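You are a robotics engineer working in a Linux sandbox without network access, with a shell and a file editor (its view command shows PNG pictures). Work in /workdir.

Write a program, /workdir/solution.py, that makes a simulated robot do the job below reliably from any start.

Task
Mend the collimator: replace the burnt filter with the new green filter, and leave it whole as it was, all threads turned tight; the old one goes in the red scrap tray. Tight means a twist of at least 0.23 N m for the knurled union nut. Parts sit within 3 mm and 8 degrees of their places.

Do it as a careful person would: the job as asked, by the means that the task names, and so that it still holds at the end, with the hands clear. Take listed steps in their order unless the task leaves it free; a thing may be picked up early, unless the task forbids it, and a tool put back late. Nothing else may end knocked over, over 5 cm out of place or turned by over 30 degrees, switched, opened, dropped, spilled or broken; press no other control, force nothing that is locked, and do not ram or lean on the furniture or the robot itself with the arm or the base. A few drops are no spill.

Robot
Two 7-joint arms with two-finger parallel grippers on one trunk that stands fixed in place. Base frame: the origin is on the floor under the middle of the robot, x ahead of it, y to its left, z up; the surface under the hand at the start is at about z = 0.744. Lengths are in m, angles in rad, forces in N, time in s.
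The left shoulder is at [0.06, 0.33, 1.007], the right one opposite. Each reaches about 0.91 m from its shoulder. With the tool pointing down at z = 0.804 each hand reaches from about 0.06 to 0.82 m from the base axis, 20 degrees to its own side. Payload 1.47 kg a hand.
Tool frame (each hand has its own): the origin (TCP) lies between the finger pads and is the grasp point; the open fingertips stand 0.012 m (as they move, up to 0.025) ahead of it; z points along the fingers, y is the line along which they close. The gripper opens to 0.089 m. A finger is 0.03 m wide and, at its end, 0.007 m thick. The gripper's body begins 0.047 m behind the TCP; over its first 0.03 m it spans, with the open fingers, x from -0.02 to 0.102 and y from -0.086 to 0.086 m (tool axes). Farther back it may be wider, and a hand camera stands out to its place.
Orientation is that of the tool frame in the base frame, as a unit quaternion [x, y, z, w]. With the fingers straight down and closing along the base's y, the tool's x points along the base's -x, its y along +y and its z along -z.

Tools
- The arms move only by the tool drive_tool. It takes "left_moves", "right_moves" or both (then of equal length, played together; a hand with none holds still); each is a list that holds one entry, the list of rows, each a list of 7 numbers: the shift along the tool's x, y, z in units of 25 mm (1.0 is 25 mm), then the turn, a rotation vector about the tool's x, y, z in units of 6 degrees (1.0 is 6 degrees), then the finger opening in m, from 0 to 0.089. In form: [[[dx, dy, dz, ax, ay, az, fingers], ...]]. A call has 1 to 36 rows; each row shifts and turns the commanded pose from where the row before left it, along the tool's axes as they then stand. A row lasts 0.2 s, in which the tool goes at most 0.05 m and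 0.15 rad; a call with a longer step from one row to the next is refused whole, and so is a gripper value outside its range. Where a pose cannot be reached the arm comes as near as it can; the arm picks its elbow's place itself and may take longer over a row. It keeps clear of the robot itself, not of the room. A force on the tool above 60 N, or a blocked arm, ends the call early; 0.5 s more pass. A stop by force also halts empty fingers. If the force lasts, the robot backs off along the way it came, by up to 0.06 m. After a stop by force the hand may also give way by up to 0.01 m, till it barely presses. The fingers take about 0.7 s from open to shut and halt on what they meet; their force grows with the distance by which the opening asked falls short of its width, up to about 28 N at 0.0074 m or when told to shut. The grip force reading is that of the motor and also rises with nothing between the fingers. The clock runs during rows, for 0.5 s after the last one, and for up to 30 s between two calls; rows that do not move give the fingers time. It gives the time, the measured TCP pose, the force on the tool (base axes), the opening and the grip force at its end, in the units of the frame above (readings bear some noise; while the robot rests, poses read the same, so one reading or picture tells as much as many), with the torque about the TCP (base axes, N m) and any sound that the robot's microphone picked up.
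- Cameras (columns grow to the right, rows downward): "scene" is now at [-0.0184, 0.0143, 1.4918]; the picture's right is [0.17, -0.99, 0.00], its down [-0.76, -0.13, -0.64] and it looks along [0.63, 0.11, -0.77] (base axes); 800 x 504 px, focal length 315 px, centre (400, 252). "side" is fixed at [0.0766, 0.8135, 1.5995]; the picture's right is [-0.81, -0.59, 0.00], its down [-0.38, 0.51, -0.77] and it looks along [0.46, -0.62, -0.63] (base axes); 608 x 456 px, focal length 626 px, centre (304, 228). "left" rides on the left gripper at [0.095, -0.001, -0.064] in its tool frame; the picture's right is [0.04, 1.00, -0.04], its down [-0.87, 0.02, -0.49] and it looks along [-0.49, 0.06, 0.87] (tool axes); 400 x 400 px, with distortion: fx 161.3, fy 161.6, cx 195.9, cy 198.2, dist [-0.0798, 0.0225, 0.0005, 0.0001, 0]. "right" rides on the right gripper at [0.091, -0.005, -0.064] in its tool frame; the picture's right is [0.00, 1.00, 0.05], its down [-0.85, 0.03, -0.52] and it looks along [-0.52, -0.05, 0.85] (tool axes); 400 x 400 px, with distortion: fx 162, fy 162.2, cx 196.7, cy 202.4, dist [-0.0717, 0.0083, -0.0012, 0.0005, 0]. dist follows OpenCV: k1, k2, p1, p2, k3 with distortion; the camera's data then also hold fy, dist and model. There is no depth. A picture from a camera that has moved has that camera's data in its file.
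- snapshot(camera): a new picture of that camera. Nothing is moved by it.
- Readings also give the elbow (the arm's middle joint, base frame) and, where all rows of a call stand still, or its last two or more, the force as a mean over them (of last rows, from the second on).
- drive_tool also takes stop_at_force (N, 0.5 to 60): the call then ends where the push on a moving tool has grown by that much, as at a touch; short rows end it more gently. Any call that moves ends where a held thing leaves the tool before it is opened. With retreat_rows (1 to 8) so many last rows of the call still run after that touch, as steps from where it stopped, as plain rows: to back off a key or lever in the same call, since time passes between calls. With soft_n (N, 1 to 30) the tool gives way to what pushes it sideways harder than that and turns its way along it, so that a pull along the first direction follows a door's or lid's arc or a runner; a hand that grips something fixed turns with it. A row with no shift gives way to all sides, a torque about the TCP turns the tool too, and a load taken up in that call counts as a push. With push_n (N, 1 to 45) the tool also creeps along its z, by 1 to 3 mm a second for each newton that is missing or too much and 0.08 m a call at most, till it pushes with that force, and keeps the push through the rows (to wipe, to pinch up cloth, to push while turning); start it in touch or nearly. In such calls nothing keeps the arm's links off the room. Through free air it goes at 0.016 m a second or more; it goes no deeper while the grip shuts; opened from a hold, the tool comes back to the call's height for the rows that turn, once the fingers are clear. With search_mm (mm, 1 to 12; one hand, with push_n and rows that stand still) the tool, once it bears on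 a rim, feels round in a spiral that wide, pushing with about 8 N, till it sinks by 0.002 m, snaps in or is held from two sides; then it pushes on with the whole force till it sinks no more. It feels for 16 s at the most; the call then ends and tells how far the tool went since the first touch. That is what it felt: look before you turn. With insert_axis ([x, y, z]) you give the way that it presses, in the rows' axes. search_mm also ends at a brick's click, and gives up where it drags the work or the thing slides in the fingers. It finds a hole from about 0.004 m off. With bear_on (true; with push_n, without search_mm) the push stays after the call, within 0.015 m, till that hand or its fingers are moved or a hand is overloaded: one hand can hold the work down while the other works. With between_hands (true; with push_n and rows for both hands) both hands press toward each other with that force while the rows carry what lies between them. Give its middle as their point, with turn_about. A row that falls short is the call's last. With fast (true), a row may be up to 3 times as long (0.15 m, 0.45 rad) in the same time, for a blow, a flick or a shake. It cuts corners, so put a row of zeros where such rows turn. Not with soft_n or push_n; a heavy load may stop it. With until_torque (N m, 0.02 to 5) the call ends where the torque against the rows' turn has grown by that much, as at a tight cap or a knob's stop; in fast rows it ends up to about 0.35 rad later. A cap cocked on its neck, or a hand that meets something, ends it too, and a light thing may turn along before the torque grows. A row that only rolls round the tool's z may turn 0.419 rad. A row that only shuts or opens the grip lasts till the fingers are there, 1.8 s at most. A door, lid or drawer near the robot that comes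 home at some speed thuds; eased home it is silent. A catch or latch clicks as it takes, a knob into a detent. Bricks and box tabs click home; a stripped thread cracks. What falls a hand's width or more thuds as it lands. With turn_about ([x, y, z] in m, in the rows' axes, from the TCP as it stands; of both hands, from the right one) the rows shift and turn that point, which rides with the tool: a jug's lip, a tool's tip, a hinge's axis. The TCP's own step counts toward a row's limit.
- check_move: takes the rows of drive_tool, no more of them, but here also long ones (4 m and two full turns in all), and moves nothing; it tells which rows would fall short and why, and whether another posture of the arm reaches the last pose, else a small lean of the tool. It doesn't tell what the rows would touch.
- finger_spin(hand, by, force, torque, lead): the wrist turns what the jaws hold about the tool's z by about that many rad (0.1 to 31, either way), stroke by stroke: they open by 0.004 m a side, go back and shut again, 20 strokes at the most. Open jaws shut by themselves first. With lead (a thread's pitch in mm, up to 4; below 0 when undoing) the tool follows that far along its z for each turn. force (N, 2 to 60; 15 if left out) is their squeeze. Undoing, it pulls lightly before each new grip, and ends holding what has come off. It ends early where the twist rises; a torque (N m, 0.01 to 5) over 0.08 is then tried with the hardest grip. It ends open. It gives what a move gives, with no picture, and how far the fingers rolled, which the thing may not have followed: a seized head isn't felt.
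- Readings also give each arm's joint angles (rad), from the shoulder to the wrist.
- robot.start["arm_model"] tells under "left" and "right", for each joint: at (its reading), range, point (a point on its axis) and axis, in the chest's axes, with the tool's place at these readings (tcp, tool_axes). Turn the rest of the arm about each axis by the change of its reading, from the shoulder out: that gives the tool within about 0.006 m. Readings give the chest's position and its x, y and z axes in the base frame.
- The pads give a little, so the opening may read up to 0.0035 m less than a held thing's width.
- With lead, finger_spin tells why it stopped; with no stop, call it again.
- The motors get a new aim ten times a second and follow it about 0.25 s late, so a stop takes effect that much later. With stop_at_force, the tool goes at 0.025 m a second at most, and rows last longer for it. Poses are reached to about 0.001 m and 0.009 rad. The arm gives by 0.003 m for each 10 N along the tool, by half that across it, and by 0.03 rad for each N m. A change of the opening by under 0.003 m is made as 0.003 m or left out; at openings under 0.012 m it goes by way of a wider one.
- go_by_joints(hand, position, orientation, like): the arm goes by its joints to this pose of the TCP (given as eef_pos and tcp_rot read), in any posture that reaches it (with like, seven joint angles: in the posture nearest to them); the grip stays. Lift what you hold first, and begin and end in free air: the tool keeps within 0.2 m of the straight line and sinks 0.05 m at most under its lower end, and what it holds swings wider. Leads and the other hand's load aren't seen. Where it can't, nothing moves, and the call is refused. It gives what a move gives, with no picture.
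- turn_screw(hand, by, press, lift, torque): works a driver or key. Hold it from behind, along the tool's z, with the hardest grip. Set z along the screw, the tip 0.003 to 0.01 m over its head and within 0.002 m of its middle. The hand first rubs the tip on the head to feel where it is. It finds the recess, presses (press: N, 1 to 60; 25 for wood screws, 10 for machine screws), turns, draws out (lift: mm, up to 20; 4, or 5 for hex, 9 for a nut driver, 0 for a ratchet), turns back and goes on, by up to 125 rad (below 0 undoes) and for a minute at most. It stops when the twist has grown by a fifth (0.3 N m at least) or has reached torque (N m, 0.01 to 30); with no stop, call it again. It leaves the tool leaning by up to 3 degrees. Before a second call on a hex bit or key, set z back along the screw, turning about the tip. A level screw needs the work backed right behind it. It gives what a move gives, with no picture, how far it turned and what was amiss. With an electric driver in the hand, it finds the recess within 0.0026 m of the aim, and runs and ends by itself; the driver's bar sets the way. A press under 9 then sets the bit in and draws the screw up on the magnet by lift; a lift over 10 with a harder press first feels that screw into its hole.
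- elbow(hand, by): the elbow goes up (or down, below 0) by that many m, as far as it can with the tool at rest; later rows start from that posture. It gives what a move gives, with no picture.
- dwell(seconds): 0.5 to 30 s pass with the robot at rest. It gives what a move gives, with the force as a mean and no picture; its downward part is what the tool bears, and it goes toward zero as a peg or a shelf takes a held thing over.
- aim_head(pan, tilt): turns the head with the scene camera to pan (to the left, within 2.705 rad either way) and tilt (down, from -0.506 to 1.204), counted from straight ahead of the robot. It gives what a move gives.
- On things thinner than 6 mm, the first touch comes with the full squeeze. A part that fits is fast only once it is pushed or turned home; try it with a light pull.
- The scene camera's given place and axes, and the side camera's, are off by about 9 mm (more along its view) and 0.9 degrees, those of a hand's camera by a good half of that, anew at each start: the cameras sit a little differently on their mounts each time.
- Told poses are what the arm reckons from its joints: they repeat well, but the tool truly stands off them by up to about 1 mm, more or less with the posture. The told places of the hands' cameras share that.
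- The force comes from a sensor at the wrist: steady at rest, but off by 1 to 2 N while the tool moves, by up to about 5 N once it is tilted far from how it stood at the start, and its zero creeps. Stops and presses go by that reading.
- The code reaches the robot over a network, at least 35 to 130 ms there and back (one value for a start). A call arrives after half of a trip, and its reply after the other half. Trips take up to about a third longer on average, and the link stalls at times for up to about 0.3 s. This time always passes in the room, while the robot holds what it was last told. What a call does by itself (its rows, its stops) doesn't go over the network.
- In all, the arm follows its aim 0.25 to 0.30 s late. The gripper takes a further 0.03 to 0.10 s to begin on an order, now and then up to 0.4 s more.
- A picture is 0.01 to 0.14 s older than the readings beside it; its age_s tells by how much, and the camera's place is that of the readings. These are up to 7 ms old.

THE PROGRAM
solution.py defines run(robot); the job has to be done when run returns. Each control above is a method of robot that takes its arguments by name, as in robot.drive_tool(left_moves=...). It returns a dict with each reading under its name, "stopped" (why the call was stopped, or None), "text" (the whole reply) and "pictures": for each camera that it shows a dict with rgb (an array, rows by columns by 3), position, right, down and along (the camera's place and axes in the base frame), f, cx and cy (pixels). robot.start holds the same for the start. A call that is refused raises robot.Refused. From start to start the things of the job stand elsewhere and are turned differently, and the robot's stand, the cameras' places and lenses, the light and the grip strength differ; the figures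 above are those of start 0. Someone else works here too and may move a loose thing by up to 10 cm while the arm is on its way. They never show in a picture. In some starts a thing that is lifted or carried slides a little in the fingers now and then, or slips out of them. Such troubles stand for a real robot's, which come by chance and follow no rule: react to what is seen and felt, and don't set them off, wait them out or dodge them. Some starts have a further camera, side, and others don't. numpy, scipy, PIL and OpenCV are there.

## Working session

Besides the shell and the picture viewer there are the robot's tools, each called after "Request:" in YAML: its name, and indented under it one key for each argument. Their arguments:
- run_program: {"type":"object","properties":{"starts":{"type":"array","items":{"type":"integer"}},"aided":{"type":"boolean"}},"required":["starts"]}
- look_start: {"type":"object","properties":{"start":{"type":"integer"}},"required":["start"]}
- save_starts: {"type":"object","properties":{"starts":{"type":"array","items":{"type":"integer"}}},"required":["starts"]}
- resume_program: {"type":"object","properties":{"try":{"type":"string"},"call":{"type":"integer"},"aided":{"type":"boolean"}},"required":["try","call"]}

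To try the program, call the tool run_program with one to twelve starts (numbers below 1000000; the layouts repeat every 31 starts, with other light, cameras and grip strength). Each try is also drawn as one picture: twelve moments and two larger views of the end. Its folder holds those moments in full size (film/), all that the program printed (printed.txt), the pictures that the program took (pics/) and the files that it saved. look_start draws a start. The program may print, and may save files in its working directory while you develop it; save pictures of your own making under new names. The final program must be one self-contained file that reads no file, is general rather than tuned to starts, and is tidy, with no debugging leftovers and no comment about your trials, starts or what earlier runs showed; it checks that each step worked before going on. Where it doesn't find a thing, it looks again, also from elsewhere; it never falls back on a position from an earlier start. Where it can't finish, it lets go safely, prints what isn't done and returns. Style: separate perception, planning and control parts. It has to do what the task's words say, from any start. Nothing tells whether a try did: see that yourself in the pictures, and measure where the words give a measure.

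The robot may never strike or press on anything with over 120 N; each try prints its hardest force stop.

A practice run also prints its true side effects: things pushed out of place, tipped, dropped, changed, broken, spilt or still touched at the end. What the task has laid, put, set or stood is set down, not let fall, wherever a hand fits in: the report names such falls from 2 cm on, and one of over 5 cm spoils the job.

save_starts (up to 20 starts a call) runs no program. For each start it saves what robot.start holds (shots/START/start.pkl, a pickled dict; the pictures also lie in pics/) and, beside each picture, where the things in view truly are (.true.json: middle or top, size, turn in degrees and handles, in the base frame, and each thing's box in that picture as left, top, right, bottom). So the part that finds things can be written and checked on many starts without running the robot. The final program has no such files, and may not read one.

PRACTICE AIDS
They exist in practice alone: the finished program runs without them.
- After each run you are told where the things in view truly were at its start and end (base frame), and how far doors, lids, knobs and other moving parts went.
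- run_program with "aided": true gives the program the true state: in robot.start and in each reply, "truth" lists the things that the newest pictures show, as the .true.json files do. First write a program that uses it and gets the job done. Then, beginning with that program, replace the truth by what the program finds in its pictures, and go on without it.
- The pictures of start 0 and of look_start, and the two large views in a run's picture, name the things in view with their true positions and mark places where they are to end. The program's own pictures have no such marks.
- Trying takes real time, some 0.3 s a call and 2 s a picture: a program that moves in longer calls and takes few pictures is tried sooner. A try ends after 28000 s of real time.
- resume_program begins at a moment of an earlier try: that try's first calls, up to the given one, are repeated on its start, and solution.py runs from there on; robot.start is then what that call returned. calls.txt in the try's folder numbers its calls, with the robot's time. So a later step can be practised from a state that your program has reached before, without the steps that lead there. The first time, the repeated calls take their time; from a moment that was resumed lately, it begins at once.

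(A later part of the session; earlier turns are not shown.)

View /workdir/tmp/disc_check.png

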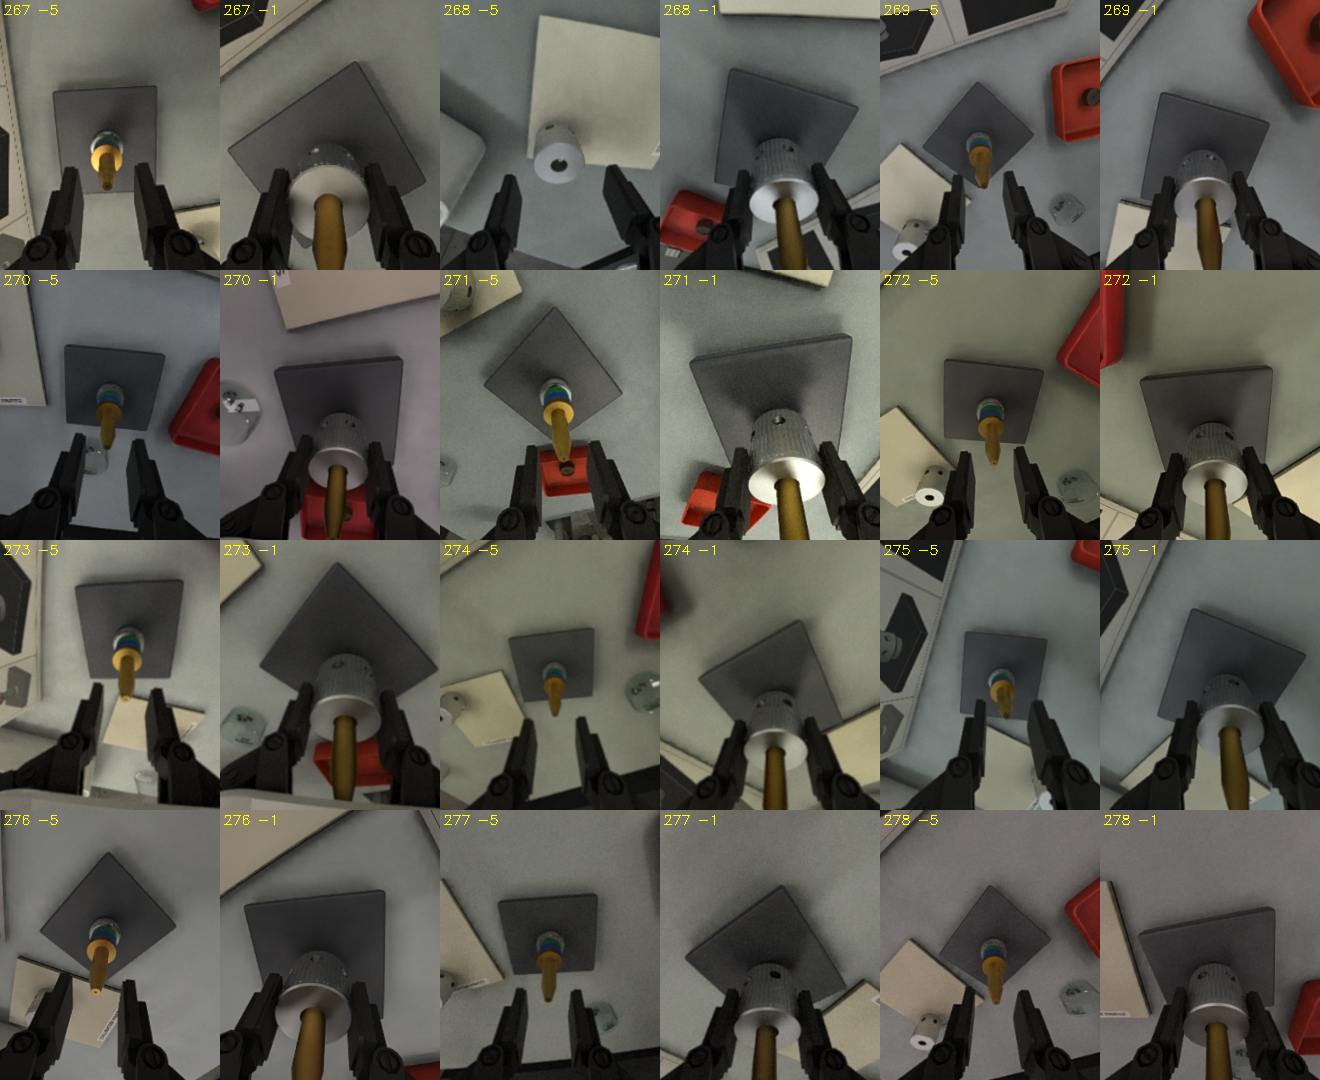

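Request:
run_program:
  starts: [279,280,281,282,283,284,285,286,287,288,289,290]

```text
start 279: the program ran to its end; ended at 691 s after 354 calls; force stops 0; side effects: none; picture: runs/041_start279/film.png
truly, at the start (base frame, m): collimator service stand middle [0.588, 0.057, 0.764], turned -86.0 degrees; green filter middle [0.467, 0.213, 0.756], turned 177.0 degrees; brass collimator tube middle [0.588, 0.057, 0.836], turned -86.0 degrees; knurled union nut middle [0.588, 0.057, 0.799], turned -86.0 degrees; red scrap tray top [0.6, -0.116, 0.749], turned 94.0 degrees; service board middle [0.56, 0.219, 0.748], turned -84.0 degrees; long-stemmed green ball middle [0.485, -0.276, 0.796], turned -27.0 degrees; reagent jar middle [0.481, 0.448, 0.799], turned 121.0 degrees; red scrap tray middle [0.6, -0.116, 0.759], turned -86.0 degrees; crystallising dish middle [0.372, 0.02, 0.759], turned -90.0 degrees; laundry basket middle [0.75, 0.435, 0.791], turned -179.0 degrees; blue lab t-shirt middle [0.772, 0.444, 0.792], its own corners (two of the hem, then the upper outer ends) [[0.761, 0.537, 0.753], [0.791, 0.434, 0.75], [0.641, 0.521, 0.76], [0.83, 0.514, 0.75]], the middle of its top edge [0.742, 0.332, 0.753], 12% lying open; lint-free cloth middle [0.633, -0.496, 0.855], its own corners [[0.729, -0.558, 0.855], [0.695, -0.404, 0.856], [0.541, -0.436, 0.857], [0.575, -0.589, 0.856]], 100% lying open; collimator leaflet middle [0.825, 0.043, 0.877], turned -88.0 degrees
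truly, at the end (base frame, m): collimator service stand middle [0.587, 0.058, 0.764], turned -86.0 degrees; green filter middle [0.587, 0.059, 0.789], turned 177.0 degrees; brass collimator tube middle [0.587, 0.059, 0.836], turned -155.0 degrees; knurled union nut middle [0.587, 0.058, 0.799], turned -69.0 degrees; burnt filter middle [0.6, -0.105, 0.756], turned -97.0 degrees; red scrap tray top [0.6, -0.116, 0.749], turned 94.0 degrees; reagent jar middle [0.481, 0.448, 0.799], turned 121.0 degrees; long-stemmed green ball middle [0.485, -0.276, 0.796], turned -27.0 degrees; lint-free cloth middle [0.633, -0.496, 0.855], its own corners [[0.729, -0.558, 0.855], [0.695, -0.404, 0.856], [0.541, -0.436, 0.857], [0.575, -0.589, 0.856]], 100% lying open; service board middle [0.56, 0.219, 0.748], turned -84.0 degrees

start 280: the program ran to its end; ended at 442 s after 249 calls; force stops 0; side effects: none; picture: runs/041_start280/film.png
truly, at the start (base frame, m): collimator service stand middle [0.621, -0.035, 0.75], turned -85.0 degrees; green filter middle [0.657, 0.172, 0.746], turned 171.0 degrees; brass collimator tube middle [0.621, -0.035, 0.821], turned -85.0 degrees; knurled union nut middle [0.621, -0.035, 0.785], turned -85.0 degrees; red scrap tray top [0.596, -0.192, 0.735], turned 85.0 degrees; conical flask middle [0.429, -0.403, 0.803], turned 92.0 degrees; red scrap tray middle [0.596, -0.192, 0.746], turned -95.0 degrees; crystallising dish middle [0.413, -0.069, 0.747], turned -127.0 degrees; lint-free cloth middle [0.675, -0.52, 0.842], its own corners [[0.774, -0.579, 0.842], [0.734, -0.426, 0.843], [0.581, -0.463, 0.844], [0.621, -0.616, 0.842]], 100% lying open; service board middle [0.595, 0.205, 0.735], turned -90.0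 degrees
truly, at the end (base frame, m): collimator service stand middle [0.619, -0.032, 0.75], turned -88.0 degrees; green filter middle [0.62, -0.032, 0.774], turned -176.0 degrees; brass collimator tube middle [0.62, -0.033, 0.821], turned -86.0 degrees; knurled union nut middle [0.619, -0.032, 0.785], turned 26.0 degrees; burnt filter middle [0.588, -0.191, 0.743], turned -61.0 degrees; red scrap tray top [0.596, -0.192, 0.735], turned 85.0 degrees; conical flask middle [0.429, -0.403, 0.803], turned 92.0 degrees; lint-free cloth middle [0.675, -0.52, 0.842], its own corners [[0.774, -0.579, 0.842], [0.734, -0.426, 0.843], [0.581, -0.463, 0.844], [0.621, -0.616, 0.842]], 100% lying open

start 281: the program ran to its end; ended at 458 s after 278 calls; force stops 0; side effects: none; picture: runs/041_start281/film.png
truly, at the start (base frame, m): collimator service stand middle [0.691, 0.054, 0.754], turned -91.0 degrees; green filter middle [0.547, 0.199, 0.749], turned -9.0 degrees; brass collimator tube middle [0.691, 0.054, 0.827], turned -91.0 degrees; knurled union nut middle [0.691, 0.054, 0.789], turned -91.0 degrees; red scrap tray top [0.652, -0.162, 0.738], turned 63.0 degrees; solvent bottle middle [0.496, 0.468, 0.839], turned 123.0 degrees; service board middle [0.603, 0.225, 0.738], turned -97.0 degrees; crystallising dish middle [0.473, -0.04, 0.748], turned -128.0 degrees; red scrap tray middle [0.652, -0.162, 0.747], turned -117.0 degrees
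truly, at the end (base frame, m): collimator service stand middle [0.691, 0.054, 0.754], turned -91.0 degrees; green filter middle [0.691, 0.054, 0.779], turned -52.0 degrees; brass collimator tube middle [0.691, 0.054, 0.827], turned -92.0 degrees; knurled union nut middle [0.691, 0.054, 0.789], turned -152.0 degrees; burnt filter middle [0.654, -0.162, 0.746], turned -124.0 degrees; red scrap tray top [0.652, -0.162, 0.738], turned 63.0 degrees; solvent bottle middle [0.496, 0.468, 0.839], turned 123.0 degrees; lint-free cloth middle [0.698, -0.479, 0.845], its own corners [[0.795, -0.54, 0.845], [0.759, -0.387, 0.846], [0.605, -0.42, 0.847], [0.641, -0.573, 0.846]], 100% lying open

start 282: the program ran to its end; ended at 516 s after 299 calls; force stops 0; side effects: none; picture: runs/041_start282/film.png
truly, at the start (base frame, m): collimator service stand middle [0.674, 0.009, 0.762], turned -76.0 degrees; green filter middle [0.631, 0.156, 0.757], turned -62.0 degrees; brass collimator tube middle [0.674, 0.009, 0.834], turned -76.0 degrees; knurled union nut middle [0.674, 0.009, 0.797], turned -76.0 degrees; red scrap tray top [0.701, -0.156, 0.746], turned 129.0 degrees; solvent bottle middle [0.528, 0.418, 0.847], turned -24.0 degrees; crystallising dish middle [0.474, -0.05, 0.758], turned -127.0 degrees; service board middle [0.652, 0.17, 0.746], turned -86.0 degrees; red scrap tray middle [0.701, -0.156, 0.757], turned -51.0 degrees
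truly, at the end (base frame, m): collimator service stand middle [0.674, 0.009, 0.762], turned -76.0 degrees; green filter middle [0.674, 0.009, 0.786], turned -107.0 degrees; brass collimator tube middle [0.675, 0.01, 0.834], turned 40.0 degrees; knurled union nut middle [0.674, 0.009, 0.797], turned -151.0 degrees; burnt filter middle [0.703, -0.157, 0.754], turned -158.0 degrees; red scrap tray top [0.701, -0.156, 0.746], turned 129.0 degrees; solvent bottle middle [0.528, 0.418, 0.847], turned -24.0 degrees

start 283: the program ran to its end; ended at 443 s after 262 calls; force stops 0; side effects: none; picture: runs/041_start283/film.png
truly, at the start (base frame, m): collimator service stand middle [0.581, -0.046, 0.762], turned -139.0 degrees; green filter middle [0.573, 0.18, 0.757], turned -90.0 degrees; brass collimator tube middle [0.581, -0.046, 0.834], turned -139.0 degrees; knurled union nut middle [0.581, -0.046, 0.797], turned -139.0 degrees; red scrap tray top [0.585, -0.212, 0.746], turned 98.0 degrees; crystallising dish middle [0.401, -0.044, 0.757], turned -155.0 degrees; red scrap tray middle [0.585, -0.212, 0.756], turned -82.0 degrees; service board middle [0.547, 0.148, 0.746], turned -81.0 degrees; lint-free cloth middle [0.609, -0.562, 0.853], its own corners [[0.704, -0.626, 0.853], [0.673, -0.472, 0.854], [0.519, -0.5, 0.855], [0.55, -0.654, 0.853]], 100% lying open
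truly, at the end (base frame, m): collimator service stand middle [0.581, -0.045, 0.762], turned -139.0 degrees; green filter middle [0.581, -0.046, 0.787], turned -53.0 degrees; brass collimator tube middle [0.581, -0.046, 0.834], turned -128.0 degrees; knurled union nut middle [0.581, -0.045, 0.797], turned 163.0 degrees; burnt filter middle [0.583, -0.199, 0.754], turned -67.0 degrees; red scrap tray top [0.586, -0.212, 0.746], turned 98.0 degrees; lint-free cloth middle [0.609, -0.562, 0.853], its own corners [[0.704, -0.626, 0.853], [0.673, -0.472, 0.854], [0.519, -0.5, 0.855], [0.55, -0.654, 0.853]], 100% lying open

start 284: the program ran to its end; ended at 683 s after 386 calls; force stops 0; side effects: none; picture: runs/041_start284/film.png
truly, at the start (base frame, m): collimator service stand middle [0.701, -0.071, 0.761], turned -103.0 degrees; green filter middle [0.724, 0.031, 0.753], turned 3.0 degrees; brass collimator tube middle [0.701, -0.071, 0.828], turned -103.0 degrees; knurled union nut middle [0.701, -0.071, 0.794], turned -103.0 degrees; red scrap tray top [0.637, -0.266, 0.746], turned 130.0 degrees; solvent bottle middle [0.446, -0.452, 0.847], turned 55.0 degrees; crystallising dish middle [0.528, -0.078, 0.758], turned -125.0 degrees; service board middle [0.688, 0.114, 0.746], turned -91.0 degrees; red scrap tray middle [0.637, -0.266, 0.756], turned -50.0 degrees
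truly, at the end (base frame, m): collimator service stand middle [0.7, -0.071, 0.761], turned -103.0 degrees; green filter middle [0.7, -0.071, 0.784], turned 101.0 degrees; brass collimator tube middle [0.699, -0.071, 0.828], turned 147.0 degrees; knurled union nut middle [0.7, -0.071, 0.794], turned 162.0 degrees; burnt filter middle [0.637, -0.261, 0.753], turned -135.0 degrees; red scrap tray top [0.637, -0.266, 0.746], turned 130.0 degrees; solvent bottle middle [0.446, -0.452, 0.847], turned 55.0 degrees; lint-free cloth middle [0.654, -0.589, 0.853], its own corners [[0.745, -0.659, 0.853], [0.724, -0.503, 0.854], [0.568, -0.521, 0.855], [0.589, -0.677, 0.854]], 100% lying open
Trying again: the collimator tube slipped out.

start 285: the program ran to its end; ended at 423 s after 244 calls; force stops 0; side effects: none; picture: runs/041_start285/film.png
truly, at the start (base frame, m): collimator service stand middle [0.651, 0.048, 0.768], turned -111.0 degrees; green filter middle [0.614, 0.208, 0.764], turned -34.0 degrees; brass collimator tube middle [0.651, 0.048, 0.839], turned -111.0 degrees; knurled union nut middle [0.651, 0.048, 0.803], turned -111.0 degrees; red scrap tray top [0.639, -0.137, 0.752], turned 54.0 degrees; conical flask middle [0.499, -0.351, 0.821], turned 102.0 degrees; crystallising dish middle [0.497, -0.012, 0.763], turned -64.0 degrees; bench cleaner spray middle [0.528, 0.428, 0.883], turned 99.0 degrees; red scrap tray middle [0.639, -0.137, 0.763], turned -126.0 degrees; service board middle [0.67, 0.215, 0.752], turned -103.0 degrees
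truly, at the end (base frame, m): collimator service stand middle [0.651, 0.049, 0.768], turned -111.0 degrees; green filter middle [0.651, 0.048, 0.792], turned -81.0 degrees; brass collimator tube middle [0.652, 0.049, 0.839], turned -111.0 degrees; knurled union nut middle [0.651, 0.049, 0.803], turned 35.0 degrees; burnt filter middle [0.633, -0.131, 0.76], turned -124.0 degrees; red scrap tray top [0.639, -0.137, 0.752], turned 54.0 degrees; bench cleaner spray middle [0.528, 0.428, 0.883], turned 99.0 degrees; conical flask middle [0.499, -0.351, 0.821], turned 102.0 degrees; lint-free cloth middle [0.712, -0.503, 0.859], its own corners [[0.807, -0.568, 0.859], [0.777, -0.413, 0.86], [0.622, -0.44, 0.861], [0.652, -0.594, 0.859]], 100% lying open; long-stemmed green ball middle [0.651, 0.481, 0.804], turned 90.0 degrees

start 286: the program ran to its end; ended at 484 s after 276 calls; force stops 0; side effects: none; picture: runs/041_start286/film.png
truly, at the start (base frame, m): collimator service stand middle [0.597, 0.017, 0.769], turned -88.0 degrees; green filter middle [0.623, 0.21, 0.764], turned -78.0 degrees; brass collimator tube middle [0.597, 0.017, 0.84], turned -88.0 degrees; knurled union nut middle [0.597, 0.017, 0.803], turned -88.0 degrees; red scrap tray top [0.646, -0.148, 0.753], turned 97.0 degrees; crystallising dish middle [0.516, -0.103, 0.764], turned -131.0 degrees; reagent jar middle [0.502, -0.296, 0.803], turned -116.0 degrees; red scrap tray middle [0.646, -0.148, 0.763], turned -83.0 degrees; lab bottle middle [0.555, 0.412, 0.82], turned 119.0 degrees; service board middle [0.64, 0.166, 0.753], turned -89.0 degrees
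truly, at the end (base frame, m): collimator service stand middle [0.593, 0.015, 0.769], turned -88.0 degrees; green filter middle [0.593, 0.015, 0.793], turned -142.0 degrees; brass collimator tube middle [0.594, 0.015, 0.84], turned -55.0 degrees; knurled union nut middle [0.593, 0.015, 0.803], turned 15.0 degrees; burnt filter middle [0.642, -0.149, 0.761], turned -114.0 degrees; red scrap tray top [0.646, -0.148, 0.753], turned 97.0 degrees; lab bottle middle [0.555, 0.412, 0.82], turned 119.0 degrees; reagent jar middle [0.502, -0.296, 0.803], turned -116.0 degrees; lint-free cloth middle [0.716, -0.524, 0.86], its own corners [[0.816, -0.58, 0.86], [0.773, -0.429, 0.861], [0.622, -0.469, 0.862], [0.664, -0.62, 0.86]], 100% lying open

start 287: the program ran to its end; ended at 437 s after 251 calls; force stops 0; side effects: none; picture: runs/041_start287/film.png
truly, at the start (base frame, m): collimator service stand middle [0.648, -0.056, 0.761], turned -67.0 degrees; green filter middle [0.54, 0.112, 0.757], turned -100.0 degrees; brass collimator tube middle [0.648, -0.056, 0.829], turned -67.0 degrees; knurled union nut middle [0.648, -0.056, 0.795], turned -89.0 degrees; red scrap tray top [0.628, -0.211, 0.746], turned 105.0 degrees; red scrap tray middle [0.628, -0.211, 0.755], turned -75.0 degrees; crystallising dish middle [0.463, -0.054, 0.757], turned -104.0 degrees; service board middle [0.599, 0.122, 0.746], turned -68.0 degrees; lint-free cloth middle [0.735, -0.559, 0.853], its own corners [[0.836, -0.613, 0.853], [0.79, -0.463, 0.854], [0.639, -0.506, 0.855], [0.685, -0.656, 0.854]], 100% lying open
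truly, at the end (base frame, m): collimator service stand middle [0.648, -0.056, 0.761], turned -67.0 degrees; green filter middle [0.648, -0.056, 0.784], turned -49.0 degrees; brass collimator tube middle [0.648, -0.056, 0.829], turned -67.0 degrees; knurled union nut middle [0.648, -0.056, 0.794], turned -30.0 degrees; burnt filter middle [0.627, -0.209, 0.753], turned -131.0 degrees; red scrap tray top [0.629, -0.211, 0.746], turned 105.0 degrees

start 288: the program ran to its end; ended at 405 s after 239 calls; force stops 0; side effects: none; picture: runs/041_start288/film.png
truly, at the start (base frame, m): collimator service stand middle [0.589, 0.13, 0.755], turned -106.0 degrees; green filter middle [0.636, 0.268, 0.75], turned -122.0 degrees; brass collimator tube middle [0.589, 0.13, 0.827], turned -106.0 degrees; knurled union nut middle [0.589, 0.13, 0.79], turned -106.0 degrees; red scrap tray top [0.631, -0.031, 0.739], turned 67.0 degrees; service board middle [0.57, 0.304, 0.738], turned -90.0 degrees; lab beaker middle [0.475, 0.526, 0.782], turned 48.0 degrees; crystallising dish middle [0.389, 0.093, 0.75], turned -83.0 degrees; red scrap tray middle [0.631, -0.031, 0.75], turned -113.0 degrees
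truly, at the end (base frame, m): collimator service stand middle [0.589, 0.13, 0.755], turned -106.0 degrees; green filter middle [0.589, 0.13, 0.779], turned -68.0 degrees; brass collimator tube middle [0.589, 0.13, 0.827], turned -2.0 degrees; knurled union nut middle [0.589, 0.13, 0.79], turned -43.0 degrees; burnt filter middle [0.629, -0.028, 0.747], turned -117.0 degrees; red scrap tray top [0.631, -0.031, 0.739], turned 67.0 degrees; lab beaker middle [0.475, 0.526, 0.782], turned 48.0 degrees; lint-free cloth middle [0.686, -0.395, 0.845], its own corners [[0.787, -0.45, 0.845], [0.742, -0.299, 0.846], [0.591, -0.341, 0.847], [0.635, -0.492, 0.846]], 100% lying open; service board middle [0.57, 0.304, 0.738], turned -90.0 degrees

start 289: the program ran to its end; ended at 440 s after 260 calls; force stops 0; side effects: none; picture: runs/041_start289/film.png
truly, at the start (base frame, m): collimator service stand middle [0.592, -0.1, 0.752], turned -85.0 degrees; green filter middle [0.589, 0.003, 0.748], turned 117.0 degrees; brass collimator tube middle [0.592, -0.1, 0.822], turned -85.0 degrees; knurled union nut middle [0.592, -0.1, 0.786], turned -85.0 degrees; red scrap tray top [0.57, -0.248, 0.737], turned 113.0 degrees; solvent bottle middle [0.403, -0.403, 0.837], turned -81.0 degrees; service board middle [0.573, 0.065, 0.737], turned -78.0 degrees; crystallising dish middle [0.406, -0.137, 0.749], turned -50.0 degrees; long-stemmed green ball middle [0.524, 0.283, 0.788], turned -35.0 degrees; red scrap tray middle [0.57, -0.248, 0.747], turned -67.0 degrees
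truly, at the end (base frame, m): collimator service stand middle [0.591, -0.1, 0.752], turned -86.0 degrees; green filter middle [0.591, -0.1, 0.776], turned 39.0 degrees; brass collimator tube middle [0.591, -0.101, 0.822], turned -86.0 degrees; knurled union nut middle [0.591, -0.1, 0.786], turned -176.0 degrees; burnt filter middle [0.569, -0.246, 0.744], turned -65.0 degrees; red scrap tray top [0.57, -0.248, 0.737], turned 113.0 degrees; solvent bottle middle [0.403, -0.403, 0.837], turned -81.0 degrees; long-stemmed green ball middle [0.524, 0.283, 0.788], turned -35.0 degrees; red scrap tray middle [0.57, -0.248, 0.747], turned -67.0 degrees; crystallising dish middle [0.406, -0.137, 0.749], turned -50.0 degrees

start 290: the program ran to its end; ended at 413 s after 244 calls; force stops 0; side effects: none; picture: runs/041_start290/film.png
truly, at the start (base frame, m): collimator service stand middle [0.638, -0.016, 0.755], turned -93.0 degrees; green filter middle [0.572, 0.199, 0.75], turned -124.0 degrees; brass collimator tube middle [0.638, -0.016, 0.824], turned -93.0 degrees; knurled union nut middle [0.638, -0.016, 0.789], turned 15.0 degrees; red scrap tray top [0.517, -0.214, 0.739], turned 56.0 degrees; solvent bottle middle [0.479, 0.357, 0.841], turned 81.0 degrees; red scrap tray middle [0.517, -0.214, 0.749], turned -124.0 degrees; service board middle [0.623, 0.153, 0.739], turned -102.0 degrees; crystallising dish middle [0.41, -0.054, 0.752], turned -76.0 degrees; conical flask middle [0.371, -0.446, 0.808], turned -73.0 degrees
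truly, at the end (base frame, m): collimator service stand middle [0.636, -0.014, 0.755], turned -94.0 degrees; green filter middle [0.636, -0.014, 0.778], turned 79.0 degrees; brass collimator tube middle [0.636, -0.014, 0.824], turned -92.0 degrees; knurled union nut middle [0.636, -0.014, 0.788], turned -74.0 degrees; burnt filter middle [0.518, -0.213, 0.747], turned -94.0 degrees; red scrap tray top [0.517, -0.214, 0.739], turned 56.0 degrees; solvent bottle middle [0.479, 0.357, 0.841], turned 81.0 degrees; conical flask middle [0.371, -0.446, 0.808], turned -73.0 degrees; lint-free cloth middle [0.604, -0.565, 0.846], its own corners [[0.693, -0.637, 0.846], [0.677, -0.481, 0.847], [0.52, -0.494, 0.848], [0.536, -0.65, 0.847]], 100% lying open; red scrap tray middle [0.517, -0.214, 0.749], turned -124.0 degrees
Trying again: the union nut slipped out.
```

```bash
cd /workdir && md5sum solution.py tmp/final_candidate_3.py && grep -n "^import\|^from\|print(" solution.py
```

```text
08f7f16400ab285a5d0bca6f45b1fe37  solution.py
08f7f16400ab285a5d0bca6f45b1fe37  tmp/final_candidate_3.py
3:from collections import namedtuple
4:from contextlib import suppress
5:from functools import lru_cache
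6:from itertools import product
8:import cv2
9:import numpy as np
10:from scipy.ndimage import gaussian_filter1d
11:from scipy.spatial.transform import Rotation
1390:                print("The service stand has turned along with the nut and doesn't turn back.")
1875:                print(f"Trying again: {mishap}.")
1908:        print(f"Stopped: {trouble}. Not done: {'; '.join(job.left_to_do())}.")
```

```bash
cd /workdir && md5sum solution.py runs/041_start290/solution.py runs/040_start267/solution.py && grep -H . runs/04[01]_start*/printed.txt
```

```text
08f7f16400ab285a5d0bca6f45b1fe37  solution.py
08f7f16400ab285a5d0bca6f45b1fe37  runs/041_start290/solution.py
08f7f16400ab285a5d0bca6f45b1fe37  runs/040_start267/solution.py
runs/041_start284/printed.txt:Trying again: the collimator tube slipped out.
runs/041_start290/printed.txt:Trying again: the union nut slipped out.
```

View /workdir/runs/041_start279/film.png

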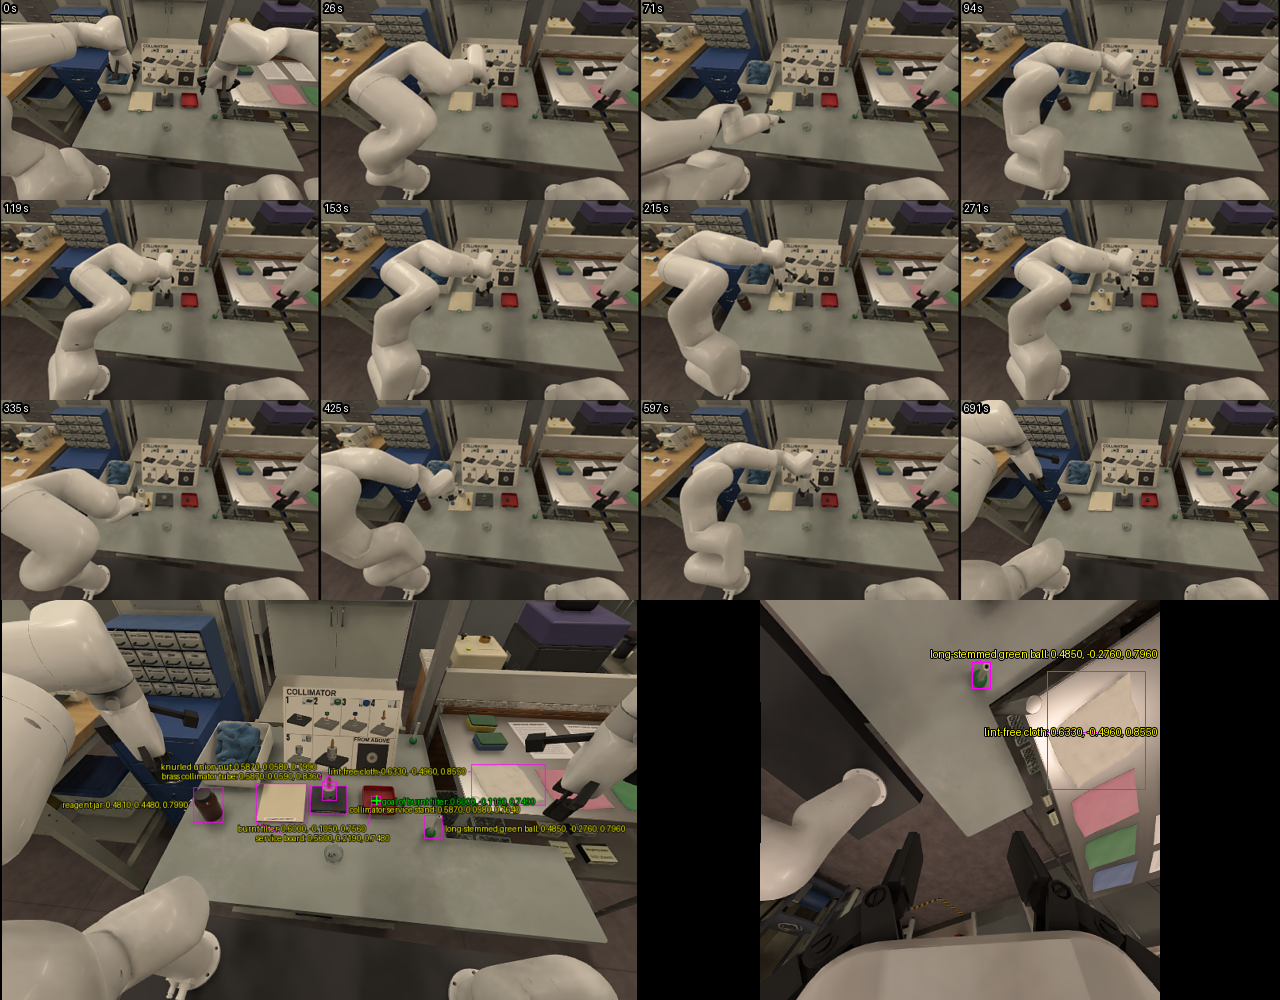

